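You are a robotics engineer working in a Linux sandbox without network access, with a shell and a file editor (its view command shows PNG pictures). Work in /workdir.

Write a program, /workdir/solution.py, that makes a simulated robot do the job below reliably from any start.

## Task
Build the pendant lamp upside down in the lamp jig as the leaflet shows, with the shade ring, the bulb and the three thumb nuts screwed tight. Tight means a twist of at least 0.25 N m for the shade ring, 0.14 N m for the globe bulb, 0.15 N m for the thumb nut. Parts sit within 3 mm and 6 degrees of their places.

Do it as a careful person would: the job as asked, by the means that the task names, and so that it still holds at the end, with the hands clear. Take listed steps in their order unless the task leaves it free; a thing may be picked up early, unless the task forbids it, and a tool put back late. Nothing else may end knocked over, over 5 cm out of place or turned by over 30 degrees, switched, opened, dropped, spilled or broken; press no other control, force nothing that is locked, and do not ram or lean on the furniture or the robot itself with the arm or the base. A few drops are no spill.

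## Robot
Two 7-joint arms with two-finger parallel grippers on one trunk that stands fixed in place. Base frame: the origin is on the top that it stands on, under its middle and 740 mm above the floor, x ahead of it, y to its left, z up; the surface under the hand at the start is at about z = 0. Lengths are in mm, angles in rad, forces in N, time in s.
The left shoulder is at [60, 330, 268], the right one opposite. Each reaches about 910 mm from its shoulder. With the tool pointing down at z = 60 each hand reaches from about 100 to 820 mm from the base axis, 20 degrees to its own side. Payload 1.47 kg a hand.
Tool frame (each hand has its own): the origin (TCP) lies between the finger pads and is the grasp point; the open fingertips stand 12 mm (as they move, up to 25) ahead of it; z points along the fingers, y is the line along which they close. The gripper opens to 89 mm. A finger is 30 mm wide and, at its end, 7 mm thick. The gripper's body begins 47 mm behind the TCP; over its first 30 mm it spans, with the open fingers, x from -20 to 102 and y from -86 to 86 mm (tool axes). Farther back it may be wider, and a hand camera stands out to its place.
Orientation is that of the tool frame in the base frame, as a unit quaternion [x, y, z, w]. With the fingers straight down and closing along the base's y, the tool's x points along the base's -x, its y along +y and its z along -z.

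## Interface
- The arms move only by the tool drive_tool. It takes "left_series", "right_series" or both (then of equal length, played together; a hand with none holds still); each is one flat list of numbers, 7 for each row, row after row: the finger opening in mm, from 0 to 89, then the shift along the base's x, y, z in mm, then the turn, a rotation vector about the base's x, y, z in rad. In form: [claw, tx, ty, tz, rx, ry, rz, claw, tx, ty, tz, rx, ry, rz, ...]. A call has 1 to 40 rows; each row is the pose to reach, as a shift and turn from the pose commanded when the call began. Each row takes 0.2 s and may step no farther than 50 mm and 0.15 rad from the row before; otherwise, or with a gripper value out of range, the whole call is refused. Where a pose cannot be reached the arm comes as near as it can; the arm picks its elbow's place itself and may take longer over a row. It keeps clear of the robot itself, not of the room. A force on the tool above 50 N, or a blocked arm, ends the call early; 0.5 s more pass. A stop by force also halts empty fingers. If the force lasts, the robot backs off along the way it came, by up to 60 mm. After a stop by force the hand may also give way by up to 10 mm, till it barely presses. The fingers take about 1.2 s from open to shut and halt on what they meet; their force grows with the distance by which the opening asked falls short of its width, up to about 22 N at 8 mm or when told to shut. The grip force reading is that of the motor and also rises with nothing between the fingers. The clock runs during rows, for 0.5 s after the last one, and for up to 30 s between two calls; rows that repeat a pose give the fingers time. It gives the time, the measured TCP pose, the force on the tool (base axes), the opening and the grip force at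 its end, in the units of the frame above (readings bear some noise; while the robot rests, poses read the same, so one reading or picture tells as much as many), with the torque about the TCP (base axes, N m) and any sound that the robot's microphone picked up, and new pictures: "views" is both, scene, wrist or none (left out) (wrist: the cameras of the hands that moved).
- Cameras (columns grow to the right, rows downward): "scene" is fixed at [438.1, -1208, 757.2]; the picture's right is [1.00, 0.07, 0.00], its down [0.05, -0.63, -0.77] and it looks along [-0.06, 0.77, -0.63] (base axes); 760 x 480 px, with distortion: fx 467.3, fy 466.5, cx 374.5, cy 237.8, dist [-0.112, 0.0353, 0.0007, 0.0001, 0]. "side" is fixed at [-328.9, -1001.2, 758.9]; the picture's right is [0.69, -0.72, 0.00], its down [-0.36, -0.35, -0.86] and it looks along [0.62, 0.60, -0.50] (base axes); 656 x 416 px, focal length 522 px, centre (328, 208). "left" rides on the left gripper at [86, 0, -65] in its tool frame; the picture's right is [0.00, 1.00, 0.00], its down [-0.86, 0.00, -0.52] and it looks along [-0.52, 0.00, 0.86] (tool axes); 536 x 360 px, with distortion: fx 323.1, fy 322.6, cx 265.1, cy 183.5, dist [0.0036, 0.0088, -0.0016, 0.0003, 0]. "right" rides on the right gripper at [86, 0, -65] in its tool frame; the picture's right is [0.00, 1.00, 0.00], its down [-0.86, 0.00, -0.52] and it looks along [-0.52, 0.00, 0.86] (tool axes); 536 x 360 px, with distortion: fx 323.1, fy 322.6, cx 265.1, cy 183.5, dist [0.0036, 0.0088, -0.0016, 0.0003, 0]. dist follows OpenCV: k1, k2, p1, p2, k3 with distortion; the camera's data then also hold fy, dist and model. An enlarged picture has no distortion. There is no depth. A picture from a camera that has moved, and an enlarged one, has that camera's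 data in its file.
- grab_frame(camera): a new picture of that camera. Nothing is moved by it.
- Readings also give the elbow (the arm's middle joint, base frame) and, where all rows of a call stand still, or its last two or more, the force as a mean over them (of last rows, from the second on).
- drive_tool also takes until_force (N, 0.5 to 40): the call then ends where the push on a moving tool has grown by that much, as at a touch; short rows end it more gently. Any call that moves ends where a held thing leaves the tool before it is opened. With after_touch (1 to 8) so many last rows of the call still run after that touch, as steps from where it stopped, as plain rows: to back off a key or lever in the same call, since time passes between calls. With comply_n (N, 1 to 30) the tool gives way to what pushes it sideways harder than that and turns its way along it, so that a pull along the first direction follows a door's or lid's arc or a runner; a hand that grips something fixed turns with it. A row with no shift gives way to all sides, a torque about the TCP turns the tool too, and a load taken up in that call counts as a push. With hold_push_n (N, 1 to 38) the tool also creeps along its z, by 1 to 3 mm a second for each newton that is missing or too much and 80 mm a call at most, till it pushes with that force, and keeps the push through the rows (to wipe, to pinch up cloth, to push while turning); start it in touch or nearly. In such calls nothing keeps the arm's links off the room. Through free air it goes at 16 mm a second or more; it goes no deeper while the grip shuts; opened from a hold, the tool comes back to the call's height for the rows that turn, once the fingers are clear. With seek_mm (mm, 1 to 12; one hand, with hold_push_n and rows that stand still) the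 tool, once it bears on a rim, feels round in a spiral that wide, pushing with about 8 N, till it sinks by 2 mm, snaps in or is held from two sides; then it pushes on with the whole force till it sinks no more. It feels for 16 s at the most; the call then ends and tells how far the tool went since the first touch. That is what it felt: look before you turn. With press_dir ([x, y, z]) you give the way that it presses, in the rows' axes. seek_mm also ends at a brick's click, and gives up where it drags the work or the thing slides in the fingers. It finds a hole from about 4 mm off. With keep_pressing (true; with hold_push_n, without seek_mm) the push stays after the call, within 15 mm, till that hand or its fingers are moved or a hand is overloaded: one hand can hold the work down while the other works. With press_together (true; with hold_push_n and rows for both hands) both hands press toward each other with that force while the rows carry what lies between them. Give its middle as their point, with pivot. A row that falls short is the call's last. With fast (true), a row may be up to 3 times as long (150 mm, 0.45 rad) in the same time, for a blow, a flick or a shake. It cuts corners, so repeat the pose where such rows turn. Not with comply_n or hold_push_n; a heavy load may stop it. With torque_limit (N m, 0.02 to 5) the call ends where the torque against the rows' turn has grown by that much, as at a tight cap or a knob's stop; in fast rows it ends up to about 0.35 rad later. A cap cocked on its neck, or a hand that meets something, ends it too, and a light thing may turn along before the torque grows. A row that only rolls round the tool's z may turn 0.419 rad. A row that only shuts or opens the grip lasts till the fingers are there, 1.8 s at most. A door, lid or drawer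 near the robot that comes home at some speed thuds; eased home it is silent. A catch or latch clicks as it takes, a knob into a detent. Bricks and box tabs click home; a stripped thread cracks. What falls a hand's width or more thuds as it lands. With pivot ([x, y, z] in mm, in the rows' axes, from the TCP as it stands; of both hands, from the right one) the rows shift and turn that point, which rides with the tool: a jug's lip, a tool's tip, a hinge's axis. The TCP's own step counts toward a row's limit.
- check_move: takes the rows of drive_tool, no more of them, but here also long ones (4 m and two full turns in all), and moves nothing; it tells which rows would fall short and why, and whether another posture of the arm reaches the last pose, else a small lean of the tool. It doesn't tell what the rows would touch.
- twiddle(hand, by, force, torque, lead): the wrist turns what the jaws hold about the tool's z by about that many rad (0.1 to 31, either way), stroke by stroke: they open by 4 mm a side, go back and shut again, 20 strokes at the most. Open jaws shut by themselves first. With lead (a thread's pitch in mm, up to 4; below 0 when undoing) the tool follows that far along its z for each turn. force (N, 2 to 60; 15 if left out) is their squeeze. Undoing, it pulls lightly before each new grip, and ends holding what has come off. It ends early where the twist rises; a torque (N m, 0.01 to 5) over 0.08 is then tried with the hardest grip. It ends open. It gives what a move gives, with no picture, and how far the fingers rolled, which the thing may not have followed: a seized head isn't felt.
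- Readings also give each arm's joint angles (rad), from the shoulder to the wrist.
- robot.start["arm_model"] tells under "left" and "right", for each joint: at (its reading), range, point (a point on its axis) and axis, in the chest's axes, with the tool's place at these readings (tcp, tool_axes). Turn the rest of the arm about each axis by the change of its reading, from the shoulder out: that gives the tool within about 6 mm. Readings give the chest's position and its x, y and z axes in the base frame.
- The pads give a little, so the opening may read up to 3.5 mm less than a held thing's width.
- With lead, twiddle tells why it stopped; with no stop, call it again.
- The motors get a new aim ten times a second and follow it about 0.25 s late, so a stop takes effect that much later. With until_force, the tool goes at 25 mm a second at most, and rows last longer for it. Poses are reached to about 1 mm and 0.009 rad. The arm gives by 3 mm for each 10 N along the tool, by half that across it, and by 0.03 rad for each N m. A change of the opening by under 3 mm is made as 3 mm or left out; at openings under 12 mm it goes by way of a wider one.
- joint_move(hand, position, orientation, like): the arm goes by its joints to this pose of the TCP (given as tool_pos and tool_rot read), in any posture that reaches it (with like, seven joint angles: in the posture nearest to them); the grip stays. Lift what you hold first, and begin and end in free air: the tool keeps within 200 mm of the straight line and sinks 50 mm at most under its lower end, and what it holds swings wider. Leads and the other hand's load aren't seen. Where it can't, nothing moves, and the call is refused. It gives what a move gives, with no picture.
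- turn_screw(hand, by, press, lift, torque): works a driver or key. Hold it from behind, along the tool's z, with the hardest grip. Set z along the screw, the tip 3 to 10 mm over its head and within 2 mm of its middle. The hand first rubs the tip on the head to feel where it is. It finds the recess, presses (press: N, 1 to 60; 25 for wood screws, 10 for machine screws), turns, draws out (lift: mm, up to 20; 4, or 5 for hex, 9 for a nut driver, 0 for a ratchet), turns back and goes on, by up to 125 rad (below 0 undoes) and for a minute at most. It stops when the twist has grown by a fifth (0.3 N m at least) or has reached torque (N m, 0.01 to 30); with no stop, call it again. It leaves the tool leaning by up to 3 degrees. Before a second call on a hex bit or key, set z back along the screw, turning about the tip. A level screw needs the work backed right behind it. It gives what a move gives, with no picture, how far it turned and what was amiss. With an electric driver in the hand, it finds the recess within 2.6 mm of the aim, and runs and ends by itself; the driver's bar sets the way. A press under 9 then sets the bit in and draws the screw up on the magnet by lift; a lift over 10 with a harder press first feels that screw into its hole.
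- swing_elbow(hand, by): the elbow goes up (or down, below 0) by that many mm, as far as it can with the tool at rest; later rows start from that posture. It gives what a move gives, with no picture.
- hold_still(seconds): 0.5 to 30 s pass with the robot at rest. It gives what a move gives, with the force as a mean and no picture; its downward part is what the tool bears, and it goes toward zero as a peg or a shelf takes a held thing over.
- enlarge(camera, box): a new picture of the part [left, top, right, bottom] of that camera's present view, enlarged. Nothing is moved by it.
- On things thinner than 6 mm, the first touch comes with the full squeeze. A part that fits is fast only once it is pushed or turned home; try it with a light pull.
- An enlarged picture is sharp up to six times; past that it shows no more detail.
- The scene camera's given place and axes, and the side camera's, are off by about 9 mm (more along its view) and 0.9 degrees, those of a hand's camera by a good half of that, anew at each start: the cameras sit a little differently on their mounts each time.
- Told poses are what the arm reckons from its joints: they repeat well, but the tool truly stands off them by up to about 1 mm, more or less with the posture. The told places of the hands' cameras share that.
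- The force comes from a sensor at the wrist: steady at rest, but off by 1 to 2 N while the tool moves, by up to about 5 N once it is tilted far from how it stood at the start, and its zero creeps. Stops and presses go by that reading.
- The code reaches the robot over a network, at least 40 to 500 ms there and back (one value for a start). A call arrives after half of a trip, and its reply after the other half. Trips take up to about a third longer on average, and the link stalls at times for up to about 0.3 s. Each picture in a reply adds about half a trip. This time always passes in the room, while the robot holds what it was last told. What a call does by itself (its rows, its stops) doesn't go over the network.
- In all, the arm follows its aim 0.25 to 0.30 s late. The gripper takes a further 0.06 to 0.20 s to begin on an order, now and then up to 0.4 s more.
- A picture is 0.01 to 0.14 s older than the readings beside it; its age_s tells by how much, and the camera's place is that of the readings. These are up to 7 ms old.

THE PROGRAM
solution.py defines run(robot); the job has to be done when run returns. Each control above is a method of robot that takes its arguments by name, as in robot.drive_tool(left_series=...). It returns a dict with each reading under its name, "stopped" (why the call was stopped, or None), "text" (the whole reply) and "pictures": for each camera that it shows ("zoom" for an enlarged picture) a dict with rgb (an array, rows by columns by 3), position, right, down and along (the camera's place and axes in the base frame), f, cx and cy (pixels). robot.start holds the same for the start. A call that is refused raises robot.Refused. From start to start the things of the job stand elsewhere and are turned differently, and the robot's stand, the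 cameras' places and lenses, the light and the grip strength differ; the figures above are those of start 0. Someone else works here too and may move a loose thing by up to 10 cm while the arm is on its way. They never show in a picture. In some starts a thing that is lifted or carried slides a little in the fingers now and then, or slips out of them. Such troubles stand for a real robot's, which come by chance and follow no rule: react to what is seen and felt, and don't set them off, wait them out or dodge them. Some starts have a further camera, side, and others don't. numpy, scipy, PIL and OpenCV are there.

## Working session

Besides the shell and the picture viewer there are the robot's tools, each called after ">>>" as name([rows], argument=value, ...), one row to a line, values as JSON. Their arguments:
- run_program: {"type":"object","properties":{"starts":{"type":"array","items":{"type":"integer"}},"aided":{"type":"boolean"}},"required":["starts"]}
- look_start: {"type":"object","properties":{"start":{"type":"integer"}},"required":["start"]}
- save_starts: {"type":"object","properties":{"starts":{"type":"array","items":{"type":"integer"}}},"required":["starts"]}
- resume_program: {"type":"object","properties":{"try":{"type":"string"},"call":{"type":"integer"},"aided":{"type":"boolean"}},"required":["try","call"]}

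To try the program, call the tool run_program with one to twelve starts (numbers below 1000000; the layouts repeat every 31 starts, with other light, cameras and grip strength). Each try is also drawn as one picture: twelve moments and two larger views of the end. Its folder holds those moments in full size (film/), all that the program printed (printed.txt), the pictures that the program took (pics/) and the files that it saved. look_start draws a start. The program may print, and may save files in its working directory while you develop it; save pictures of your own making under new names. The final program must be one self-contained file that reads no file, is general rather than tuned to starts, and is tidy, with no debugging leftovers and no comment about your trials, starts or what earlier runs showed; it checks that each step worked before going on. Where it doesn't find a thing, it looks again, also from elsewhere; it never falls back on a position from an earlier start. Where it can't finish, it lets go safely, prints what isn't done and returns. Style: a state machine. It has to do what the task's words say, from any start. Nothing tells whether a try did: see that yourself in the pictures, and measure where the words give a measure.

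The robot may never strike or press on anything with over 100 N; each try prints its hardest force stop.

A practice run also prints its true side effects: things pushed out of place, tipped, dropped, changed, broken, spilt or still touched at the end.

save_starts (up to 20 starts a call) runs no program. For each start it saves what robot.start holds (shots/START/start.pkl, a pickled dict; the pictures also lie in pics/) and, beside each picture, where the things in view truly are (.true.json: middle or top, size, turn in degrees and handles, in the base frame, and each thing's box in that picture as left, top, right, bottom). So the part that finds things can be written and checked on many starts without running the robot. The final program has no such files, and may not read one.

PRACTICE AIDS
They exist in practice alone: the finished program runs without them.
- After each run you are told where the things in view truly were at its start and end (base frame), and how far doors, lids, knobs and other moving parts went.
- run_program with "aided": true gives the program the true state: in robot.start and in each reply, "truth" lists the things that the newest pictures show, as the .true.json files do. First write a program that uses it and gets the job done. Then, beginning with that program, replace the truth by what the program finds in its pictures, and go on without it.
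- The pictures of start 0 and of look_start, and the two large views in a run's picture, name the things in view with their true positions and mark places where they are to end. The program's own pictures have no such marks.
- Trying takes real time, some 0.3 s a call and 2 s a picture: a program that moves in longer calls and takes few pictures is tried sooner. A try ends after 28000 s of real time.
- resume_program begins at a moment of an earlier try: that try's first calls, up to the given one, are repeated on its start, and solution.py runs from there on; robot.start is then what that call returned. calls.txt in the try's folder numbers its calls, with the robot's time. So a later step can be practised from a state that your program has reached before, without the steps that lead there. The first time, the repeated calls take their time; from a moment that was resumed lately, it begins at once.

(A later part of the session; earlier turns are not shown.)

```bash
cd /workdir && cat dev/src/10_geometry.py dev/src/15_shapes.py
```

```text
from collections import Counter
from contextlib import contextmanager
from enum import Enum, auto
from functools import cached_property
from itertools import islice, product
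from typing import NamedTuple

import cv2
import numpy as np
from scipy import ndimage
from scipy.optimize import least_squares
from scipy.spatial.transform import Rotation

cv2.setNumThreads(1)

# ---------------------------------------------------------------------------
# Geometry (mm, rad)
# ---------------------------------------------------------------------------

X, Y, Z = np.eye(3)
DOWN = np.diag([-1.0, 1.0, -1.0])


def unit(v):
    v = np.asarray(v, float)
    return v / np.maximum(np.linalg.norm(v, axis=-1, keepdims=True), 1e-12)


def turn(vector):
    return Rotation.from_rotvec(vector).as_matrix()


def turn_vector(matrix):
    return Rotation.from_matrix(matrix).as_rotvec()


def swing(a, b):
    """The smallest rotation that takes direction a to direction b."""
    return turn(unit(np.cross(a, b) + 1e-9 * X) * angle_between(a, b))


def angle_between(a, b):
    return float(np.arccos(np.clip(unit(a) @ unit(b), -1, 1)))


def wrap(angle, period=2 * np.pi):
    return (angle + period / 2) % period - period / 2


def heading(angle):
    angle = np.asarray(angle, float)
    return np.stack([np.cos(angle), np.sin(angle), 0 * angle], -1)


def flat_distance(a, b):
    return float(np.hypot(a[0] - b[0], a[1] - b[1]))


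class Pose:
    def __init__(self, p=(0, 0, 0), R=np.eye(3)):
        self.p, self.R = np.array(p, float), np.array(R, float)

    def __mul__(self, other):
        return Pose(self.R @ other.p + self.p, self.R @ other.R)

    def __call__(self, points):
        return np.asarray(points, float) @ self.R.T + self.p

    def inverse(self):
        return Pose(-self.R.T @ self.p, self.R.T)

    def shifted(self, by):
        return Pose(self.p + by, self.R)

    def turned(self, rotation, about=None):
        about = self.p if about is None else about
        return Pose(about + rotation @ (self.p - about), rotation @ self.R)

    @property
    def axis(self):
        return self.R[:, 2]

    @property
    def yaw(self):
        return float(np.arctan2(self.R[1, 0], self.R[0, 0]))

    @property
    def tilt(self):
        return angle_between(self.axis, Z)


def upright(p, yaw=0.0):
    return Pose(p, turn(Z * yaw))


def tool_down(p, yaw):
    return Pose(p, turn(Z * yaw) @ DOWN)


# ---------------------------------------------------------------------------
# Solids: each gives a signed distance and the edges that an eye may see
# ---------------------------------------------------------------------------

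NOTHING = np.zeros((0, 3))


def around(count):
    return np.linspace(0, 2 * np.pi, count, endpoint=False)


class Lathe:
    """A solid of revolution about z. Rims are (r, z) circles that show; walls are chains whose outlines show."""

    def __init__(self, profile, rims=(), walls=(), at=(0, 0, 0), opaque=True):
        profile, self.rims, self.at = np.array(profile, float), rims, np.array(at, float)
        self.walls = [pair for chain in walls for pair in zip(chain, chain[1:])]
        self.bulky, self.opaque, self.cell = True, opaque, 0.25
        self.low, self.high = np.array([0.0, profile[:, 1].min() - 4]), profile.max(0) + 4
        mask = np.zeros(np.ceil((self.high - self.low) / self.cell).astype(int)[::-1] + 1, np.uint8)
        cv2.fillPoly(mask, [np.round((profile - self.low) / self.cell * 16).astype(np.int32)], 1, shift=4)
        outside, inside = (cv2.distanceTransform(m, cv2.DIST_L2, 5) for m in (1 - mask, mask))
        self.grid = (outside - np.maximum(inside - 1, 0)) * self.cell
        spokes = heading(around(8 + int(self.high[0] / 8)))
        corners = cv2.approxPolyDP(cv2.convexHull(profile.astype(np.float32)), 1.5, True)[:, 0]
        self.hull = np.vstack([r * spokes + z * Z for r, z in corners if r > 0.25 * (self.high[0] - 4)]) + self.at

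    def distance(self, points):
        points = points - self.at
        rz = np.stack([np.hypot(points[..., 0], points[..., 1]), points[..., 2]], -1)
        near = np.clip(rz, self.low, self.high)
        index = np.round((near - self.low) / self.cell).astype(int)
        return self.grid[index[..., 1], index[..., 0]] + np.linalg.norm(rz - near, axis=-1)

    def edges(self, eye):
        eye = eye - self.at
        points, tangents = [NOTHING], [NOTHING]
        for r, z in self.rims:
            angles = around(int(np.clip(3 * r, 24, 120)))
            points.append(r * heading(angles) + z * Z)
            tangents.append(heading(angles + np.pi / 2))
        reach, bearing = np.hypot(eye[0], eye[1]), np.arctan2(eye[1], eye[0])
        for (r0, z0), (r1, z1) in self.walls:
            dr, dz = r1 - r0, z1 - z0
            cosine = (r0 + dr * (eye[2] - z0) / dz) / max(reach, 1e-6)
            if abs(cosine) < 1:
                count = max(1, int(np.hypot(dr, dz) / 1.5))
                t = (np.arange(count)[:, None] + 0.5) / count
                for out in heading(bearing + np.arccos(cosine) * np.array([1, -1])):
                    points.append((r0 + t * dr) * out + (z0 + t * dz) * Z)
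                    tangents.append(np.tile(unit(dr * out + dz * Z), (count, 1)))
        return np.vstack(points) + self.at, np.vstack(tangents)


class Ball:
    bulky = opaque = True

    def __init__(self, at, radius):
        self.at, self.radius = np.array(at, float), radius
        self.hull = self.at + radius * unit([d for d in np.array(list(np.ndindex(3, 3, 3))) - 1 if d.any()])

    def distance(self, points):
        return np.linalg.norm(points - self.at, axis=-1) - self.radius

    def edges(self, eye):
        sight, sine = unit(eye - self.at), self.radius / np.linalg.norm(eye - self.at)
        ring = heading(around(80)) @ swing(Z, sight).T
        return self.at + self.radius * (sine * sight + np.sqrt(1 - sine ** 2) * ring), np.cross(sight, ring)


class Slab:
    """A box; shows is 'all', 'top' (the edges of its upper face) or None. One that is not solid is a slot."""

    def __init__(self, low, high, shows=None, pose=Pose(), solid=True):
        self.low, self.high = np.minimum(low, high).astype(float), np.maximum(low, high).astype(float)
        self.shows, self.pose, self.bulky, self.opaque = shows, pose, solid, solid
        self.hull = pose(self.low + (self.high - self.low) * np.array(list(np.ndindex(2, 2, 2))))

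    def distance(self, points):
        d = np.abs((points - self.pose.p) @ self.pose.R - (self.low + self.high) / 2) - (self.high - self.low) / 2
        return np.linalg.norm(np.maximum(d, 0), axis=-1) + np.minimum(d.max(-1), 0)

    def edges(self, eye):
        points, tangents = [NOTHING], [NOTHING]
        size = self.high - self.low
        for axis in range(3) if self.shows else ():
            count = int(np.clip(size[axis] / 1.5, 2, 30))
            for corner in np.ndindex(2, 2, 2):
                if not corner[axis] and (self.shows == 'all' or corner[2]):
                    steps = np.outer((np.arange(count) + 0.75) / (count + 0.5), np.eye(3)[axis])
                    points.append(self.low + size * (corner + steps))
                    tangents.append(np.tile(np.eye(3)[axis], (count, 1)))
        return self.pose(np.vstack(points)), np.vstack(tangents) @ self.pose.R.T


class Wire:
    """A thin rod through these points; it shows, but hides nothing."""
    bulky = opaque = False
    hull = NOTHING

    def __init__(self, points, radius):
        self.points, self.tangents, self.radius = (points[1:] + points[:-1]) / 2, unit(np.diff(points, axis=0)), radius

    def edges(self, eye):
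        aside = self.radius * unit(np.cross(self.tangents, eye - self.points))
        return np.vstack([self.points + aside, self.points - aside]), np.vstack([self.tangents] * 2)


class Shape:
    def __init__(self, *solids):
        self.solids = solids
        self.hull = np.vstack([solid.hull for solid in solids])
        self.middle = (self.hull.min(0) + self.hull.max(0)) / 2
        self.extent = np.linalg.norm(self.hull - self.middle, axis=1).max() + 2

    def distance(self, points, to_sight=False):
        return np.min([solid.distance(points) for solid in self.solids
                       if (solid.opaque if to_sight else solid.bulky)], 0)

    def edges(self, eye):
        points, tangents = zip(*(solid.edges(eye) for solid in self.solids))
        return np.vstack(points), np.vstack(tangents)


class Thing:
    def __init__(self, kind, pose, shape=None):
        self.kind, self.pose, self.shape = kind, pose, shape or SHAPES[kind]

    @property
    def middle(self):
        return self.pose(self.shape.middle)

    def distance(self, points, to_sight=False):
        return self.shape.distance((points - self.pose.p) @ self.pose.R, to_sight)


# ---------------------------------------------------------------------------
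# The things on the bench; each frame sits on the axis, at the underside
# ---------------------------------------------------------------------------

def tube(inner, outer, height, bevel=1.0, at=(0, 0, 0)):
    outside = [(outer, bevel), (outer, height - bevel)]
    top = [(outer - bevel, height), (inner + bevel, height), (inner, height - bevel)]
    return Lathe([(inner, 0), (outer - bevel, 0)] + outside + top, outside + top, [outside] * (height > 8), at)


JIG_TOP, TAB, SOCKET_TOP = 45.0, 30.0, 102.0
SHADE_RIM, STUD_CIRCLE, STUD_TOP = 80.0, 109.0, 94.0
GLOBE, GLOBE_RADIUS = 61.0, 23.0
KNOB_FOOT, KNOB_TOP = 52.0, 69.0
STUDS = STUD_CIRCLE * heading(around(3))
LEAFLET_FACE = Pose(R=turn(Y * np.radians(35)))

BOWL = [(41 + 58.5 * np.sin(a), 80 - 80 * np.cos(a)) for a in np.linspace(0, 1.533, 16)]
NECK = [(12.7, 4.5), (12.7, 21.5), (13.2, 22), (13.8, 27), (15.7, 34), (20, 49)]
ARCH = np.linspace(0.14, np.pi / 2, 22)[:, None]

SHAPES = {
    'jig': Shape(Slab((-45, -40, 0), (45, 40, JIG_TOP), 'top'), Slab((-60, -11, 0), (60, 11, 6)),
                 Slab((-13.8, -3.7, 20), (13.8, 3.7, JIG_TOP), 'top', solid=False)),
    'block': Shape(Slab((-75, -35, 0), (75, 35, 38), 'top')),
    'rest': Shape(Slab((-37.5, -37.5, 0), (37.5, 37.5, 3), 'top'),
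                  *(Slab((12 * side, -37.5, 0), (20 * side, 37.5, 15), 'top') for side in (1, -1))),
    'leaflet': Shape(Slab((0, -210, 0), (120, 210, 322), pose=LEAFLET_FACE),
                     *(Wire(LEAFLET_FACE(np.linspace(a, b, 40)), 0) for a, b in (
                         ((0, -210, 2), (0, 210, 2)), ((0, -210, 2), (0, -210, 200)), ((0, 210, 2), (0, 210, 200))))),
    'socket': Shape(Lathe([(0, TAB), (23.3, TAB), (24.3, 31), (24.3, 35), (23.3, 36), (19, 36), (19, 82), (18, 82), (18, 101),
                           (17, SOCKET_TOP), (14.3, SOCKET_TOP), (13.5, 101), (13.5, 75), (0, 75)],
                          [(18, 101), (17, SOCKET_TOP), (13.5, 101), (24.3, 35), (24.3, 31), (19, 36)],
                          [[(19, 37), (19, 81)], [(18.3, 84), (18.3, 100)]]),
                    Slab((-13, -3, 0), (13, 3, TAB), 'all')),
    'sleeve': Shape(tube(19.6, 27, 32)),
    'collar': Shape(tube(19.6, 29, 12)),
    'washer': Shape(tube(19.6, 28, 4, 0.6)),
    'ring': Shape(tube(19.4, 28, 14)),
    'nut': Shape(tube(3.3, 11, 16)),
    'bulb': Shape(Ball((0, 0, GLOBE), GLOBE_RADIUS),
                  Lathe([(0, 0), (5, 0), (11.7, 3.5)] + NECK + [(0, 49)], [(12.3, 4), (13.2, 22)], [NECK])),
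    'shade': Shape(Lathe([(19.7, 0)] + BOWL + [(120, 77), (120, 80), (98, 80)] + [(r - 1.5, z + 2 - z / 40) for r, z in BOWL[::-1]]
                         + [(19.7, 2)], [(98, 80), (120, 80), (19.7, 2)], [BOWL]),
                   *(Lathe([(0, 80), (3, 80), (3, 93), (2, STUD_TOP), (0, STUD_TOP)], [(2.8, 93.3)], [[(3, 81), (3, 93)]], at)
                     for at in STUDS)),
    'guard': Shape(Lathe([(0, 46), (60, 36), (92, 0), (100, 0), (90, 26), (62, 44), (0, 55)], opaque=False),
                   Lathe([(0, KNOB_FOOT), (12, KNOB_FOOT), (12, 68), (11, KNOB_TOP), (0, KNOB_TOP)],
                         [(12, 68), (11, KNOB_TOP)], [[(12, 55), (12, 68)]]),
                   Wire(97 * heading(np.linspace(0, 2 * np.pi, 91)) + 1.5 * Z, 2.0),
                   *(Wire(97 * np.sin(ARCH) * heading(a + np.pi / 6) + (1.5 + 52 * np.cos(ARCH)) * Z, 1.5) for a in around(6)),
                   *(tube(3.7, 11, 3, 0.7, at) for at in STUDS)),
}
```

```bash
cd /workdir && cat dev/src/20_picture.py dev/src/25_mount.py
```

```text
# ---------------------------------------------------------------------------
# Pictures and the fitting of edges
# ---------------------------------------------------------------------------

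PITCH = np.radians(31.15)
NOMINAL_MOUNT = Pose((86.25, 0, -64.6), [[0, -np.cos(PITCH), -np.sin(PITCH)], [1, 0, 0],
                                         [0, -np.sin(PITCH), np.cos(PITCH)]])


def ramp(value, low, high):
    return np.clip((value - low) / (high - low), 0, 1)


class Picture:
    """A picture from a hand's camera, freed of its distortion; the eye tells the mount and the table's tones."""

    def __init__(self, data, tool_place, opening, eye):
        self.matrix = np.array([[data['f'], 0, data['cx']], [0, data.get('fy', data['f']), data['cy']], [0, 0, 1]], float)
        rgb = np.ascontiguousarray(np.asarray(data['rgb'])[..., :3])
        self.size = np.array(rgb.shape[1::-1])
        maps = cv2.initUndistortRectifyMap(self.matrix, np.array(data.get('dist', np.zeros(5)), float), None, self.matrix,
                                           rgb.shape[1::-1], cv2.CV_32FC1)
        self.rgb = cv2.remap(rgb, *maps, cv2.INTER_CUBIC, borderMode=cv2.BORDER_REPLICATE)
        axes = turn(turn_vector(np.column_stack([data['right'], data['down'], data['along']])))
        self.tool, self.opening, self.eye = Pose(tool_place, axes @ NOMINAL_MOUNT.R.T), opening, eye
        self.fingers = Thing('fingers', self.tool, Shape(*finger_solids(opening)))

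    @cached_property
    def camera(self):
        return self.tool * self.eye.mount

    def project(self, points, camera=None):
        camera = camera or self.camera
        v = (np.asarray(points, float) - camera.p) @ camera.R @ self.matrix.T
        return np.clip(v[..., :2] / np.maximum(v[..., 2:], 1e-3), -9999, 9999)

    def contains(self, uv, border=2):
        return np.all((uv >= border) & (uv <= self.size - 1 - border), -1)

    @cached_property
    def tones(self):
        """Brightness and two colour contrasts, on a logarithmic scale."""
        r, g, b = np.log(cv2.GaussianBlur(self.rgb.astype(np.float32), (0, 0), 0.6) + 14).transpose(2, 0, 1)
        return np.dstack([(r + g + b) / 3, 1.2 * (r - g), 0.6 * (r + g) - 1.2 * b])

    @cached_property
    def colours(self):
        """How far each pixel is of each colour, as against the table top."""
        light, red, yellow = (self.tones - self.eye.table).transpose(2, 0, 1)
        grey, gold = ramp(-red - yellow, 0.12, 0.28), ramp(yellow, 0.14, 0.32) * ramp(-red, -0.35, -0.2)
        return {'white': grey * ramp(light, -0.25, 0.15), 'black': grey * ramp(-light, 0.05, 0.3), 'gold': gold,
                'red': ramp(red, 0.2, 0.45), 'wood': (1 - grey) * (1 - gold) * ramp(light, -0.1, 0.3)}

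    @cached_property
    def unhidden(self):
        """1 where the fingers leave the view free."""
        mask = np.ones(self.rgb.shape[:2], np.float32)
        for solid in self.fingers.shape.solids:
            cv2.fillConvexPoly(mask, cv2.convexHull(self.project(self.tool(solid.hull)).astype(np.int32)), 0)
        return cv2.erode(mask, np.ones((7, 7)))

    def sees(self, points, things):
        """Which points lie in the picture and are hidden neither by these things nor by the fingers."""
        seen = self.contains(self.project(points), 4) & ((points - self.camera.p) @ self.camera.axis > 20)
        rays = unit(self.camera.p - points)
        for thing in [*things, self.fingers]:
            along = ((thing.middle - points) * rays).sum(1)
            half = thing.shape.extent ** 2 - ((thing.middle - points) ** 2).sum(1) + along ** 2
            half = np.sqrt(np.maximum(half, 0))
            t, end = np.maximum(along - half, 0.8), np.minimum(along + half, np.linalg.norm(self.camera.p - points, axis=1))
            slack = 1.0 if thing is self.fingers else -0.3
            for _ in range(60):
                live = np.flatnonzero(seen & (t < end))
                if not len(live):
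                    break
                free = thing.distance(points[live] + t[live, None] * rays[live], True) - slack
                seen[live[free < 0]] = False
                t[live] += np.maximum(free, 1.0)
        return seen


def sample(image, uv):
    uv = np.asarray(uv, np.float32)
    return cv2.remap(image, uv[..., 0], uv[..., 1], cv2.INTER_LINEAR, borderMode=cv2.BORDER_REPLICATE)


class Freedom:
    """The ways in which a pose is in doubt: spreads of shifts (mm) and turns (rad) in the axes of a frame."""

    def __init__(self, frame, shifts, turns=(0, 0, 0)):
        spreads = np.array([*shifts, *turns], float)
        self.pivot = frame.p
        self.twists = (np.kron(np.eye(2), frame.R.T) * spreads[:, None])[spreads > 0]

    def moved(self, pose, amounts):
        twist = amounts @ self.twists
        return pose.turned(turn(twist[3:]), self.pivot).shifted(twist[:3])


STEP = 0.5


def edge_evidence(picture, thing, poses, others, reach):
    """For each visible edge point of the thing at poses[0]: how much the picture looks like an edge at offsets
    across it, and by how many pixels each of the further poses moves it."""
    local, tangents = thing.shape.edges(poses[0].inverse()(picture.camera.p))
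    seen = picture.sees(poses[0](local), [Thing(thing.kind, poses[0], thing.shape), *others])
    offsets = np.arange(-reach - 1, reach + 1.1, STEP)
    if not seen.any():
        return np.zeros((0, len(offsets) - 4)), np.zeros((0, len(poses) - 1))
    local, tangents = local[seen], tangents[seen]
    uv = picture.project(poses[0](local))
    along = unit(picture.project(poses[0](local + 0.1 * tangents)) - uv)
    across = along[:, ::-1] * (1, -1)
    lines = uv[:, None] + offsets[:, None] * across[:, None]
    tones = sum(sample(picture.tones, lines + k * along[:, None]) for k in (-1.2, 0, 1.2)) / 3
    slope = np.linalg.norm(tones[:, 3:-1] - tones[:, 1:-3], axis=-1)
    evidence = slope / (ndimage.maximum_filter1d(slope, 9, axis=1) + 0.06)
    moves = [((picture.project(pose(local)) - uv) * across).sum(1) for pose in poses[1:]]
    return evidence ** 2, np.column_stack(moves)


def fit(thing, pictures, freedom, others=()):
    """The pose within the freedom at which the thing's edges show best, how well they do, and how many were seen."""
    count = len(freedom.twists)
    amounts, spread = np.zeros(count), np.eye(count)
    random = np.random.default_rng(0)
    others = [other for other in others if other is not thing]
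    for reach in (40, 8, 4):
        poses = [freedom.moved(thing.pose, amounts + 0.02 * way) for way in np.vstack([np.zeros(count), np.eye(count)])]
        evidence, moves = (np.vstack(part) for part in zip(*(edge_evidence(p, thing, poses, others, reach) for p in pictures)))
        if len(evidence) < 12:
            return thing.pose, 0.0, len(evidence)
        moves, rows, centre = moves / 0.02, np.arange(len(evidence)), amounts
        mean_square = moves.T @ moves / len(moves)
        for width in {40: (16, 9, 5, 3), 8: (2.5, 1.4, 0.8), 4: (0.6, 0.3, 0.15)}[reach]:
            spread = np.linalg.cholesky(np.linalg.inv(mean_square / width ** 2 + np.eye(count) * max(0.5, 2 / width)))
            widest = np.sqrt(np.diag(spread.T @ mean_square @ spread)).max()
            smooth = ndimage.gaussian_filter1d(evidence, max(0.3, 0.1 * widest * min(count, 4) ** 0.5) / STEP, axis=1)
            smooth /= np.sqrt(np.maximum(smooth.max(1, keepdims=True), 0.3))
            tries = amounts + np.vstack([np.zeros(count), random.standard_normal((250 * count, count)) @ spread.T])
            index = np.clip(((tries - centre) @ moves.T + reach) / STEP, 0, evidence.shape[1] - 1.001)
            low = index.astype(int)
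            scores = (smooth[rows, low] * (1 + low - index) + smooth[rows, low + 1] * (index - low)).mean(1)
            scores -= 0.5 * (tries ** 2).sum(1) / (1.5 * len(rows) + 60)
            amounts = tries[np.argsort(-scores)[:1 if width > 1 else 6]].mean(0)
    index = np.round(((amounts - centre) @ moves.T + reach) / STEP).astype(int).clip(0, evidence.shape[1] - 1)
    return freedom.moved(thing.pose, amounts), float(ndimage.maximum_filter1d(evidence, 3, axis=1)[rows, index].mean()), len(rows)


# ---------------------------------------------------------------------------
# Where a hand's camera truly sits, from the outline of its own fingers
# ---------------------------------------------------------------------------

FINGER_LINES = [((15.5, 2.8, 10.37), (15.5, 6.3, 10.37), 5, Z), ((15.5, 7.31, 8.37), (15.5, 7.31, -2.63), 14, Y),
                ((7.68, 14.14, -9), (7.68, 14.14, -26), 28, Y), ((12, -0.06, 10.97), (-11, -0.06, 10.97), 20, Z),
                ((-14.54, -0.06, 6), (-14.54, -0.06, -18), 28, -X)]


def camera_mount(pictures):
    """The camera's pose in the tool frame, from several pictures taken with the fingers wide open."""
    lens, rows = pictures[0], []
    for side, (start, end, count, outward) in product((1, -1), FINGER_LINES):
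        line = np.linspace(start, end, count) + Y * lens.opening / 2
        rows += [np.array([point, unit(line[-1] - line[0]), outward]) * (1, side, 1) for point in line]
    points, tangents, outwards = np.transpose(rows, (1, 0, 2))
    grey = cv2.GaussianBlur(np.mean([p.rgb.mean(2) for p in pictures], 0).astype(np.float32), (0, 0), 0.7)

    def mount(x):
        return Pose(NOMINAL_MOUNT.p + 5 * x[:3], turn(0.008 * x[3:6]) @ NOMINAL_MOUNT.R)

    def pixels(x, places=points):
        return lens.project(places, mount(x))

    def normals(x):
        across = unit(pixels(x, points + 0.1 * tangents) - pixels(x))[:, ::-1] * (1, -1)
        return across * np.sign((across * (pixels(x, points + 0.1 * outwards) - pixels(x))).sum(1, keepdims=True))

    def slopes(x, reach):
        offsets = np.arange(-reach, reach + 0.01, 0.25)
        lines = pixels(x)[:, None] + offsets[:, None] * normals(x)[:, None]
        return offsets, np.gradient(sample(grey, lines), axis=1) * lens.contains(lines, 3)

    x = np.zeros(7)
    offsets, slope = slopes(x, 45)
    moves = np.column_stack([((pixels(way) - pixels(x)) * normals(x)).sum(1) for way in np.eye(7)])
    tries = np.random.default_rng(0).standard_normal((20000, 7))
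    index = np.clip((tries @ moves.T - offsets[0]) * 4, 0, len(offsets) - 1).astype(int)
    x = tries[ndimage.gaussian_filter1d(np.tanh(slope), 6, axis=1)[np.arange(len(points)), index].sum(1).argmax()]
    for reach in (6, 4, 3, 3):
        offsets, slope = slopes(x, reach)
        weights = np.maximum(slope - 0.6 * slope.max(1, keepdims=True), 0) + 1e-9
        across, clear = normals(x), (slope.max(1) > 0.8) & lens.contains(pixels(x), 5)
        found = pixels(x) + across * (weights @ offsets / weights.sum(1))[:, None]
        x = least_squares(lambda x: np.append((((pixels(x) - found) * across).sum(1) + 0.3 * x[6])[clear] / 0.2, x),
                          x, loss='soft_l1').x
    return mount(x)


class Eye:
    """What is known of a hand's camera."""

    def __init__(self):
        self.mount, self.table = NOMINAL_MOUNT, None

    def calibrate(self, pictures):
        self.mount = camera_mount(pictures)
        self.table = np.median(np.vstack([p.tones[p.unhidden > 0][::11] for p in pictures]), 0)
```

```bash
cd /workdir && cat dev/src/30_finding.py dev/src/40_chain.py dev/src/45_bench.py
```

```text
# ---------------------------------------------------------------------------
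# Finding things: patches of colour in a plan view, then a fit of the edges
# ---------------------------------------------------------------------------

GOOD_FIT = 0.3


def resting(kind, degrees=0, height=0):
    """The pose of a thing that rests on a level surface, leaning toward x by this much."""
    pose = Pose(R=turn(Y * np.radians(degrees)))
    hull = pose(SHAPES[kind].hull)
    return pose.shifted((height - hull[:, 2].min()) * Z - pose(SHAPES[kind].middle) * (degrees > 0) * (X + Y))


class Looks:
    """Patches are (colour, point on the thing, radius); rests are the poses in which the thing may be met."""

    def __init__(self, patches, rests, period=0.0, first_yaw=0.0):
        self.patches, self.rests, self.period, self.first_yaw = patches, rests, period, first_yaw


def tube_looks(kind, colour, *more_rests):
    height = SHAPES[kind].hull[:, 2].max()
    return Looks([(colour, (0, 0, height), 60)], [resting(kind), *more_rests])


LYING = {'socket': 95, 'bulb': 79}
LOOKS = {
    'leaflet': Looks([('white', (0, y, 6), 60) for y in (-200, -70, 70, 200)], [Pose()], 1.2, -0.6),
    'shade': Looks([('black', (0, 0, 79.5), 140)] + [('gold', stud + 88 * Z, 12) for stud in STUDS], [Pose()], 2 * np.pi / 3),
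    'guard': Looks([('gold', (0, 0, KNOB_TOP), 25)] + [('gold', eye + 3 * Z, 25) for eye in STUDS], [Pose()], 2 * np.pi / 3),
    'block': Looks([('wood', (0, 0, 38), 100)], [Pose()], np.pi),
    'jig': Looks([('wood', (0, 0, JIG_TOP), 80)], [Pose()], np.pi),
    'bulb': Looks([('white', (0, 0, GLOBE), 32), ('white', (0, 0, 25), 22)], [resting('bulb', LYING['bulb'])]),
    'sleeve': tube_looks('sleeve', 'black'),
    'collar': tube_looks('collar', 'gold'),
    'ring': tube_looks('ring', 'white'),
    'socket': Looks([('white', (0, 0, 92), 27), ('white', (0, 0, 58), 27), ('black', (0, 0, 33), 32), ('black', (0, 0, 14), 22)],
                    [Pose(), *(resting('socket', degrees) for degrees in (LYING['socket'], 60, 47))]),
    'washer': tube_looks('washer', 'red', resting('washer', 0, 15)),
    'rest': Looks([('wood', (0, 0, 3), 70), ('wood', (0, 0, 15), 70)], [Pose()], np.pi),
    'nut': tube_looks('nut', 'gold'),
}


class PlanView:
    """Several pictures laid over each other on level planes."""
    CELL = 2.0

    def __init__(self, pictures, low, high):
        self.pictures, self.low, self.layers = pictures, np.array([*low[:2], 0.0]), {}
        xs, ys = (np.arange(low[k], high[k], self.CELL) for k in (0, 1))
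        self.points = np.stack(np.broadcast_arrays(xs[None], ys[:, None], 0.0), -1)
        self.weights = [(np.linalg.norm(self.points - p.camera.p, axis=-1) / 400).astype(np.float32) ** -4
                        * ((self.points - p.camera.p) @ p.camera.axis > 30) for p in pictures]

    def layer(self, colour, level):
        if (colour, level) not in self.layers:
            total, weight = 0, 0.002
            for picture, trust in zip(self.pictures, self.weights):
                plane = np.column_stack([X * self.CELL, Y * self.CELL, self.low + level * Z - picture.camera.p])
                both = np.dstack([picture.colours[colour] * picture.unhidden, picture.unhidden]).astype(np.float32)
                both = cv2.warpPerspective(both, picture.matrix @ picture.camera.R.T @ plane, trust.shape[::-1],
                                           flags=cv2.INTER_LINEAR | cv2.WARP_INVERSE_MAP)
                total, weight = total + both[..., 0] * trust, weight + both[..., 1] * trust
            self.layers[colour, level] = np.float32((total + 0.001 * (colour == 'wood')) / weight)
        return self.layers[colour, level]

    def match(self, thing, patches):
        """For each place: by how much the colours inside the thing's outline exceed those just outside it."""
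        reach = max(np.linalg.norm(thing.pose(point)[:2]) + radius for _, point, radius in patches)
        steps = np.arange(-int(reach / self.CELL), int(reach / self.CELL) + 1) * self.CELL
        grid, kernels = np.stack(np.broadcast_arrays(steps[None], steps[:, None], 0.0), -1), {}
        for colour, point, radius in patches:
            centre = thing.pose(point)
            near = np.linalg.norm(grid - centre * (X + Y), axis=-1) < radius
            distance = np.min([thing.distance(grid[near] + (centre[2] + up) * Z, True) for up in (-1, 8, 16, 22)], 0)
            inside, outside = (distance < 0.3) & (distance > -14), (distance > 2) & (distance < 9)
            kernel = kernels.setdefault((colour, round(centre[2])), np.zeros(near.shape, np.float32))
            kernel[near] += (inside / max(inside.sum(), 1) - outside / max(outside.sum(), 1)) / len(patches)
        return sum(cv2.filter2D(self.layer(*key), -1, kernel) for key, kernel in kernels.items())

    def candidates(self, kind, allowed):
        """(score, pose) of the best matches, for each way in which the thing may rest."""
        looks, found = LOOKS[kind], []
        for rest in looks.rests:
            period = 2 * np.pi if rest.tilt > 0.1 else looks.period
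            reach = np.linalg.norm(rest(SHAPES[kind].hull)[:, :2], axis=1).max()
            yaws = looks.first_yaw + around(int(1 + period * reach / 8)) * period / (2 * np.pi)
            scores = np.array([self.match(Thing(kind, upright((0, 0, 0), yaw) * rest), looks.patches) for yaw in yaws])
            best = scores.max(0) * allowed
            peaks = np.argwhere((best == ndimage.maximum_filter(best, 9)) & (best > 0.12))
            found += [(best[i, j], upright(self.points[i, j], yaws[scores[:, i, j].argmax()]) * rest) for i, j in peaks]
        return sorted(found, key=lambda pair: -pair[0])


def resting_freedom(thing, shift=4.0):
    """How a thing on the table may stand otherwise than was thought."""
    if thing.pose.tilt > 0.3 and thing.kind != 'shade':
        frame = upright(thing.middle, np.arctan2(thing.pose.axis[1], thing.pose.axis[0]))
        return Freedom(frame, (shift, shift, 1.5), (0, 0.07 if thing.kind == 'socket' else 0.02, 0.1))
    return Freedom(thing.pose, (shift, shift, 0.5), (0, 0, 6 / thing.shape.extent * bool(LOOKS[thing.kind].period)))


def best_views(thing, pictures, others, count=3):
    hull = thing.pose(thing.shape.hull[::max(1, len(thing.shape.hull) // 24)])
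    hull[:, 2] = np.maximum(hull[:, 2], 2)
    worth = [p.sees(hull, others).mean() / np.linalg.norm(p.camera.p - thing.middle) for p in pictures]
    return [pictures[k] for k in np.argsort(worth)[::-1][:count] if worth[k] > 0]


def find(kind, view, allowed, others):
    """The thing of this kind that shows best in the view, apart from the others; None if none shows."""
    rivals = [other for other in others if {kind, other.kind} != {'washer', 'rest'}]
    best, best_worth, fits = None, 0.6, 0
    for score, pose in view.candidates(kind, allowed):
        thing = Thing(kind, pose)
        core = np.array([thing.middle, thing.middle * (X + Y) + 2 * Z])
        if score + 0.55 < best_worth or fits == 10:
            break
        if any(other.distance(core).min() < 7 for other in rivals):
            continue
        fits += 1
        pictures = best_views(thing, view.pictures, others)
        if pictures:
            thing.pose, quality, count = fit(thing, pictures, resting_freedom(thing), others)
            DEBUG(kind, score, quality, count, thing)
            if quality > GOOD_FIT and score + quality > best_worth:
                best, best_worth = thing, score + quality
    return best


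# ---------------------------------------------------------------------------
# Kinematics and the bulk of an arm
# ---------------------------------------------------------------------------

WIDE = 88.8
LINK_BALLS = 10


def tip_reach(opening):
    """How far the fingertips stand ahead of the TCP; the fingers ride on 55 mm links."""
    return 11.0 + np.sqrt(55.0 ** 2 - (35.5 - (WIDE - opening) / 2) ** 2) - 42.0


def finger_solids(opening):
    half, tip = opening / 2, tip_reach(opening)
    return [Slab((-15.5, side * half, tip - back), (15.5, side * (half + thick), tip - front))
            for side in (1, -1) for thick, front, back in ((7.3, 0, 16), (13, 16, 40), (30, 40, 75))]


def hand_balls(opening):
    """Balls (x, y, z, radius) in the tool frame that fill the fingers, the body and the camera."""
    half, tip = opening / 2, tip_reach(opening)
    balls = [(x, side * (half + out), tip - back, radius) for side in (1, -1)
             for out, back, radius, span in ((3.6, 3.6, 3.7, 12.5), (3.6, 10, 3.7, 12.5), (6, 20, 6.5, 9.5),
                                             (6, 32, 7, 9), (11, 46, 10, 8), (26, 61, 13, 6))
             for x in np.linspace(-span, span, 5 if radius < 5 else 3)]
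    balls += [(0, y, -68, 21) for y in (-30, 0, 30)] + [(0, y, -95, 30) for y in (-28, 28)]
    balls += [(0, 0, -125, 43), (0, 0, -165, 46), (55, 0, -100, 10), (72, 0, -88, 10), (-43, 0, -92, 19)]
    balls += [(x, y, z, 13) for y in (-9, 9) for x, z in ((86, -67), (93, -80))]
    return np.array(balls, float)


class Chain:
    """Kinematics of one arm; every method takes a batch of joint vectors."""

    def __init__(self, model, chest):
        self.limits = np.array(model['range'])
        self.zero = np.array(model['at'])
        self.axes = unit(np.array(model['axis']) @ chest.R.T)
        self.points = chest(model['point'])
        self.tcp = chest(model['tcp'])
        self.tool = turn(turn_vector(chest.R @ np.array(model['tool_axes']).T))
        self.crosses = [np.cross(axis, np.eye(3)).T for axis in self.axes]
        self.shoulder = self.points[1]

    def forward(self, q):
        """Tool places, tool axes, joint places and joint axes."""
        q = np.atleast_2d(q) - self.zero
        R, shift = np.tile(np.eye(3), (len(q), 1, 1)), np.zeros((len(q), 3))
        points, axes = [], []
        for i, cross in enumerate(self.crosses):
            points.append(R @ self.points[i] + shift)
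            axes.append(R @ self.axes[i])
            angle = q[:, i, None, None]
            R = R @ (np.eye(3) + np.sin(angle) * cross + (1 - np.cos(angle)) * (cross @ cross))
            shift = points[-1] - R @ self.points[i]
        return R @ self.tcp + shift, R @ self.tool, np.stack(points, 1), np.stack(axes, 1)

    def solve(self, q, p, R, free, roll=True, rounds=30):
        """Least joint motion toward the poses; gives the joints and which of them arrived."""
        q = np.array(q, float)
        for _ in range(rounds):
            place, frame, points, axes = self.forward(q)
            if roll:
                spin, spins = turn_vector(R @ frame.transpose(0, 2, 1)), axes
            else:
                along = frame[:, :, 2]
                spin = np.cross(along, R[..., 2])
                spins = axes - along[:, None] * (axes * along[:, None]).sum(-1, keepdims=True)
            error = np.hstack([p - place, 300 * spin])
            miss = np.linalg.norm(error, axis=1)
            if miss.max() < 0.05:
                break
            J = np.concatenate([np.cross(axes, place[:, None] - points), 300 * spins], 2)[:, free]
            normal = J @ J.transpose(0, 2, 1) + 40 * np.eye(len(free))
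            step = np.linalg.solve(normal, J @ error[..., None])[..., 0]
            q[:, free] += step / np.maximum(1, np.abs(step).max(1, keepdims=True) / 0.5)
        return q, (miss < 0.5) & ((frame[:, :, 2] * R[..., 2]).sum(-1) > 0)

    def postures(self, p, R):
        """Postures over a range of elbow swings that point the tool as asked, its roll aside."""
        sense = self.axes[0, 2]
        bearing = np.arctan2(p[1] - self.shoulder[1], p[0] - self.shoulder[0])
        bends = (0.0,) if R[2, 2] < -0.95 else (0.0, 1.3, -1.3)
        seeds = [(sense * bearing - 0.8 * swivel, -0.2, swivel, 2.0, bend, 1.3, 0.0)
                 for swivel in np.linspace(-1.25, 1.25, 11) for bend in bends]
        q, arrived = self.solve(seeds, p, R, [0, 1, 3, 4, 5], roll=False)
        q[:, [0, 4]] = wrap(q[:, [0, 4]])
        q = q[arrived & (self.slack(q)[:, :6].min(1) > 0.06)]
        return q[np.unique(np.round(q, 1), axis=0, return_index=True)[1]]

    def rolled(self, q, R):
        """The same postures with the last joint set so that the tool has the axes R."""
        _, frame, _, axes = self.forward(q)
        q = q.copy()
        sine = (np.cross(frame[:, :, 0], R[:, 0]) * axes[:, 6]).sum(1)
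        q[:, 6] = wrap(q[:, 6] + np.arctan2(sine, frame[:, :, 0] @ R[:, 0]))
        return q

    def slack(self, q):
        return np.minimum(q - self.limits[:, 0], self.limits[:, 1] - q)

    def link_balls(self, q):
        """Centres (posture, ball, 3) and radii of balls that fill the links."""
        place, frame, points, axes = self.forward(q)
        shoulder, elbow, wrist = points[:, 1], points[:, 3], points[:, 4]
        forearm = axes[:, 4] * np.sign(((wrist - elbow) * axes[:, 4]).sum(1, keepdims=True))
        centres = [shoulder + (points[:, 2] - shoulder) * t for t in (0.35, 0.7)] + [elbow]
        centres += [wrist - forearm * back for back in (320, 240, 160, 80, 0)]
        centres += [place - frame[:, :, 2] * back for back in (247, 200)]
        return np.stack(centres, 1), np.array([75, 70, 85, 70, 55, 55, 60, 70, 62, 50], float)


# ---------------------------------------------------------------------------
# The bench, as far as it is known
# ---------------------------------------------------------------------------

def mast_distance(points):
    foot = np.hypot(np.maximum(np.hypot(points[..., 0], points[..., 1]) - 65, 0), np.maximum(points[..., 2] - 140, 0))
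    return np.minimum(foot, np.hypot(points[..., 0] + 20, points[..., 1]) - 35)


def column_distance(points, shoulder):
    return np.hypot(np.hypot(points[..., 0] - shoulder[0], points[..., 1] - shoulder[1]),
                    np.maximum(points[..., 2] - shoulder[2], 0)) - np.where(points[..., 2] > 140, 122, 70)


class Bench:
    """The things that have been seen, and bounds within which the room is known to be free."""

    def __init__(self):
        self.things, self.shoulders = [], []
        self.left_bound, self.front_bound = 520.0, 650.0

    def all(self, kind):
        return [thing for thing in self.things if thing.kind == kind]

    def one(self, kind):
        return next(iter(self.all(kind)), None)

    def besides(self, *things):
        return [thing for thing in self.things if thing not in things]

    def add(self, thing):
        self.things.append(thing)
        self.left_bound = max(self.left_bound, thing.middle[1] + 190)
        if thing.kind == 'leaflet':
            self.front_bound = thing.pose.p[0] + 200

    def distance(self, points, ignore=()):
        """Distance to the nearest thing."""
        distance = np.full(points.shape[:-1], 130.0)
        for thing in self.besides(*ignore):
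            near = np.linalg.norm(points - thing.middle, axis=-1) < thing.shape.extent + 130
            if near.any():
                distance[near] = np.minimum(distance[near], thing.distance(points[near]))
        return distance

    def wall_distance(self, points):
        return np.minimum(self.left_bound - points[..., 1], self.front_bound - points[..., 0])

    def open_top(self, points):
        """Which points of the table top are taken neither by the robot nor by the leaflet."""
        free = np.min([mast_distance(points), *(column_distance(points, shoulder) for shoulder in self.shoulders)], 0) > 10
        for leaflet in self.all('leaflet'):
            ahead, aside, _ = np.moveaxis(leaflet.pose.inverse()(points), -1, 0)
            free &= ahead < np.where(np.abs(aside) < 215, 30, 150)
        return free


@contextmanager
def imagining(poses):
    """Lets things have other poses for a while."""
    real = {thing: thing.pose for thing in poses}
    try:
        for thing, pose in poses.items():
            thing.pose = pose
        yield
    finally:
        for thing, pose in real.items():
            thing.pose = pose
```

```bash
cd /workdir && cat dev/src/50_arm.py
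```

```text
# ---------------------------------------------------------------------------
# One arm: readings, straight moves, planned travel
# ---------------------------------------------------------------------------

YAWS = around(24)
TOUCH = 4.0


class Trouble(Exception):
    """A step did not work as planned."""


class Approach(NamedTuple):
    """A goal for the tool, the pose from which it is driven to, and the posture there."""
    cost: float
    goal: Pose
    hover: Pose
    joints: np.ndarray


class Link:
    """The robot, with its newest readings."""

    def __init__(self, robot):
        self.robot, self.reading = robot, dict(robot.start)

    def call(self, control, **arguments):
        try:
            reply = getattr(self.robot, control)(**arguments)
        except self.robot.Refused as refusal:
            return {'stopped': f'refused: {refusal}'}
        if 'left_tool_pos' in reply:
            self.reading = reply
        return reply


class Arm:
    def __init__(self, link, side, bench):
        self.link, self.side, self.bench, self.eye = link, side, bench, Eye()
        chest = Pose(link.reading['chest position'], np.array(link.reading['chest axes']).T)
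        self.chain = Chain(link.reading['arm_model'][side], chest)
        bench.shoulders.append(self.chain.shoulder)
        self.opening = min(89.0, self.gap)
        self.other = self.load = self.grasp = None
        self.parked, self.barred, self.known_postures = False, [], {}

    def read(self, name):
        return np.array(self.link.reading[f'{self.side}_{name}'], float)

    @property
    def pose(self):
        return Pose(self.read('tool_pos'), Rotation.from_quat(self.read('tool_rot')).as_matrix())

    @property
    def joints(self):
        return self.read('joint angles')

    @property
    def gap(self):
        return float(self.read('finger_gap'))

    def look(self):
        reply = self.link.call('grab_frame', camera=self.side)
        self.expect(reply.get('stopped'))
        return Picture(reply['pictures'][self.side], self.pose.p, self.gap, self.eye)

    # -- straight moves

    def expect(self, stopped):
        """Raises unless the call ran to its end."""
        if stopped:
            raise Trouble(stopped)

    def act(self, control, **arguments):
        """Makes a call that moves this arm; gives why it was stopped, if it was."""
        self.parked = False
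        stopped = self.link.call(control, **arguments)['stopped']
        if self.load is not None:
            self.load.pose = self.pose * self.grasp
        return stopped

    def play(self, rows, **options):
        """Plays rows of (shift, turn vector) at the present opening."""
        series = [float(value) for shift, spin in rows for value in (self.opening, *shift, *spin)]
        return self.act('drive_tool', **{self.side + '_series': series}, **options)

    def shift(self, by, spin=(0, 0, 0), step=40.0, rest=0, **options):
        by, spin = np.array(by, float), np.array(spin, float)
        count = int(np.clip(np.ceil(max(np.linalg.norm(by) / step, np.linalg.norm(spin) / 0.14)), 1, 40 - rest))
        shares = np.minimum(np.arange(1, count + rest + 1) / count, 1)
        return self.play([(by * share, spin * share) for share in shares], **options)

    def drive(self, goal, **options):
        return self.shift(goal.p - self.pose.p, turn_vector(goal.R @ self.pose.R.T), **options)

    def feel(self, goal, force=TOUCH, step=4.0):
        """Drives slowly toward the goal till something is met; gives how far short it ended."""
        self.drive(goal, step=step, until_force=force)
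        return float(np.linalg.norm(goal.p - self.pose.p))

    def set_opening(self, opening):
        opening = float(np.clip(opening, 0, 89))
        if abs(opening - self.gap) > 2 or abs(opening - self.opening) > 2:
            self.opening = opening
            self.shift((0, 0, 0), rest=1)

    # -- clearance

    def balls(self):
        """The balls of the hand, and the corners of its load."""
        if self.load is None:
            return hand_balls(self.gap)
        hull = self.grasp(self.load.shape.hull)
        return np.vstack([hand_balls(self.gap), np.column_stack([hull, np.zeros(len(hull))])])

    def bulk(self, q, balls):
        """Centres and radii of the balls of the links and, after them, of the hand, in these postures."""
        place, frame, _, _ = self.chain.forward(q)
        links, radii = self.chain.link_balls(q)
        return np.hstack([links, balls[:, :3] @ frame.transpose(0, 2, 1) + place[:, None]]), np.append(radii, balls[:, 3])

    def arm_room(self, q, balls, ignore=(), mind_other=False):
        """Least clearance, in each posture, of the links from things and of the whole arm from walls and robot."""
        centres, radii = self.bulk(q, balls[(balls[:, 3] > 8) | (balls[:, 3] == 0)])
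        free = np.min([self.bench.wall_distance(centres), mast_distance(centres),
                       column_distance(centres, self.other.chain.shoulder)], 0)
        links, wrist = centres[:, :LINK_BALLS], LINK_BALLS - 3
        free[:, wrist:] = np.minimum(free[:, wrist:], column_distance(centres[:, wrist:], self.chain.shoulder))
        free[:, :LINK_BALLS] = np.min([free[:, :LINK_BALLS], self.bench.distance(links, ignore), links[..., 2]], 0)
        if mind_other:
            far, far_radii = self.other.bulk(self.other.joints, self.other.balls())
            free = np.minimum(free, (np.linalg.norm(centres[:, :, None] - far[0], axis=-1) - far_radii).min(2))
        return (free - radii).min(1)

    def hand_room(self, goal, openings, ignore):
        """Least clearance of the hand at the goal and on its way back or up from there."""
        balls = np.vstack([hand_balls(opening) for opening in openings])
        centres, radii = goal(balls[:, :3]), balls[:, 3]
        if (centres[:, 2] - radii - 8 * (radii > 8)).min() < -1.5:
            return -np.inf
        ways = np.array([-goal.axis * d for d in (0, 12, 28, 48, 70)] + [Z * d for d in (20, 45, 70)])
        return (self.bench.distance(centres + ways[:, None], ignore) - radii - 4 * (radii > 8)).min()

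    # -- postures

    def postures(self, goal, ignore=()):
        """(cost, joints) of the postures that reach the goal, best first."""
        key = (*np.round(goal.p / 4), *np.round(goal.axis * 40))
        if key not in self.known_postures:
            self.known_postures[key] = self.chain.postures(goal.p, goal.R)
        if not len(self.known_postures[key]):
            return []
        q = self.chain.rolled(self.known_postures[key], goal.R)
        free, slack = self.arm_room(q, hand_balls(60), ignore), self.chain.slack(q)
        cost = (0.5 * q[:, 2] ** 2 + 0.05 * np.abs(q - self.joints).sum(1) + np.maximum(0, 40 - free) / 20
                + 6 * np.maximum(0, 0.45 - slack[:, 6]) + 6 * np.maximum(0, 0.25 - slack[:, :6].min(1))
                + 3 * np.maximum(0, 0.9 - q[:, 3]))
        usable = (free > 0) & (slack.min(1) > 0.08) & (q[:, 3] > 0.5)
        return [(cost[k], q[k]) for k in np.argsort(cost) if usable[k]]

    def follow(self, q, goal):
        """The joints that a straight move from q to the goal would end in, or None."""
        place, frame, _, _ = self.chain.forward(q)
        spin = turn_vector(goal.R @ frame[0].T)
        count = int(max(1, np.linalg.norm(goal.p - place[0]) / 50, np.linalg.norm(spin) / 0.2))
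        q = np.atleast_2d(q)
        for share in np.arange(1, count + 1) / count:
            q, arrived = self.chain.solve(q, place[0] + (goal.p - place[0]) * share, turn(spin * share) @ frame[0],
                                          list(range(7)), rounds=8)
            if not arrived[0] or self.chain.slack(q).min() < -0.02 or q[0, 3] < 0.42:
                return None
        return q[0]

    def approaches(self, goals, back=0.0, up=0.0, openings=(), ignore=(), enough=24):
        """Yields the ways to these (cost, goal), best first, each from a hover that far back or up."""
        rated = []
        for cost, goal in goals:
            room = self.hand_room(goal, openings, ignore) if openings else 99
            if room > 0.5 and not any(np.linalg.norm(goal.p - bar.p) < 5 and np.allclose(goal.R, bar.R, atol=0.4)
                                      and goal.axis @ bar.axis > 0.99 for bar in self.barred):
                rated.append((cost + max(0, 14 - room) / 4, goal))
        rated.sort(key=lambda pair: pair[0])
        for first in range(0, len(rated), enough):
            ways = [(cost + more, goal, q) for cost, goal in rated[first:first + enough]
                    for more, q in self.postures(goal, ignore)[:2]]
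            for cost, goal, q in sorted(ways, key=lambda way: way[0]):
                hover = goal.shifted(up * Z - back * goal.axis)
                q = self.follow(q, hover)
                if q is not None and self.arm_room(q, hand_balls(60), ignore)[0] > 0:
                    yield Approach(cost, goal, hover, q)

    # -- travel

    def is_clear(self, start, end, margin):
        """Whether the swing keeps this margin from things, or at least the room that it has at its ends."""
        shares = np.linspace(0, 1, int(4 + np.abs(end - start).max() / 0.04))[:, None]
        q, balls = start + (end - start) * shares, self.balls()
        centres, radii = (part[..., LINK_BALLS:, :] if part.ndim > 1 else part[LINK_BALLS:] for part in self.bulk(q, balls))
        room = (np.minimum(self.bench.distance(centres, [self.load]), centres[..., 2]) - radii).min(1)
        if room.min() < (margin or min(4, room[0] - 1.5, room[-1] - 1.5)):
            return False
        free = self.arm_room(q, balls, [self.load], mind_other=True)
        return free.min() > min(10, free[0] - 3, max(free[-1] - 3, 0))

    def home(self):
        place = self.chain.shoulder * (X + Y) + 400 * heading(-0.35 * np.sign(self.chain.shoulder[1])) + 370 * Z
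        q = self.chain.postures(place, DOWN)
        return q[np.abs(q[:, 2]).argmin()]

    def route(self, goal, q):
        """The lowest way to the goal: straight up, over by the joints, straight down."""
        now = self.pose
        for by_way_of in ([], [self.home()]):
            for height in np.arange(min(now.p[2], goal.p[2]), 430, 25):
                up, over = (pose.shifted(Z * max(0, height - pose.p[2])) for pose in (now, goal))
                stops = [self.follow(self.joints, up), *by_way_of, self.follow(q, over)]
                if stops[0] is None or stops[-1] is None:
                    break
                if all(self.is_clear(a, b, 20) for a, b in zip(stops, stops[1:])):
                    if self.is_clear(self.joints, stops[0], None) and self.is_clear(stops[-1], q, None):
                        return up, stops[1:], over
                    break
        return None

    def swing_to(self, pose, q):
        return self.act('joint_move', hand=self.side, position=pose.p.tolist(), like=q.tolist(),
                        orientation=Rotation.from_matrix(pose.R).as_quat().tolist())

    def travel(self, approach):
        """Brings the tool to the approach's hover; False if there is no way."""
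        route = self.route(approach.hover, approach.joints)
        if route is None:
            return False
        up, stops, over = route
        if up.p[2] > self.pose.p[2] + 2:
            self.expect(self.drive(up))
        for stop in stops:
            place, frame, _, _ = self.chain.forward(stop)
            stopped = self.swing_to(over if stop is stops[-1] else Pose(place[0], frame[0]), stop)
            if stopped and stopped.startswith('refused'):
                return False
            self.expect(stopped)
        if over.p[2] > approach.hover.p[2] + 2:
            self.expect(self.drive(approach.hover))
        return np.linalg.norm(self.pose.p - approach.hover.p) < 6

    def go(self, approaches):
        """Travels to the first of the approaches that can be got to."""
        for approach in islice(approaches, 10):
            if self.travel(approach):
                return approach
        raise Trouble(f'the {self.side} hand finds no way')

    def go_above(self, place):
        return self.go(self.approaches([(0, tool_down(place, yaw)) for yaw in YAWS]))

    def park(self):
        """Out of the other arm's way, as far to its own side as the room allows."""
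        if not self.parked:
            shoulder = self.chain.shoulder
            places = [shoulder * (X + Y) + 400 * heading(b * np.sign(shoulder[1])) + 370 * Z for b in (1.0, 0.55, 0.05)]
            self.go(self.approaches([(3 * k, tool_down(place, yaw)) for k, place in enumerate(places) for yaw in YAWS]))
            self.parked = True
```

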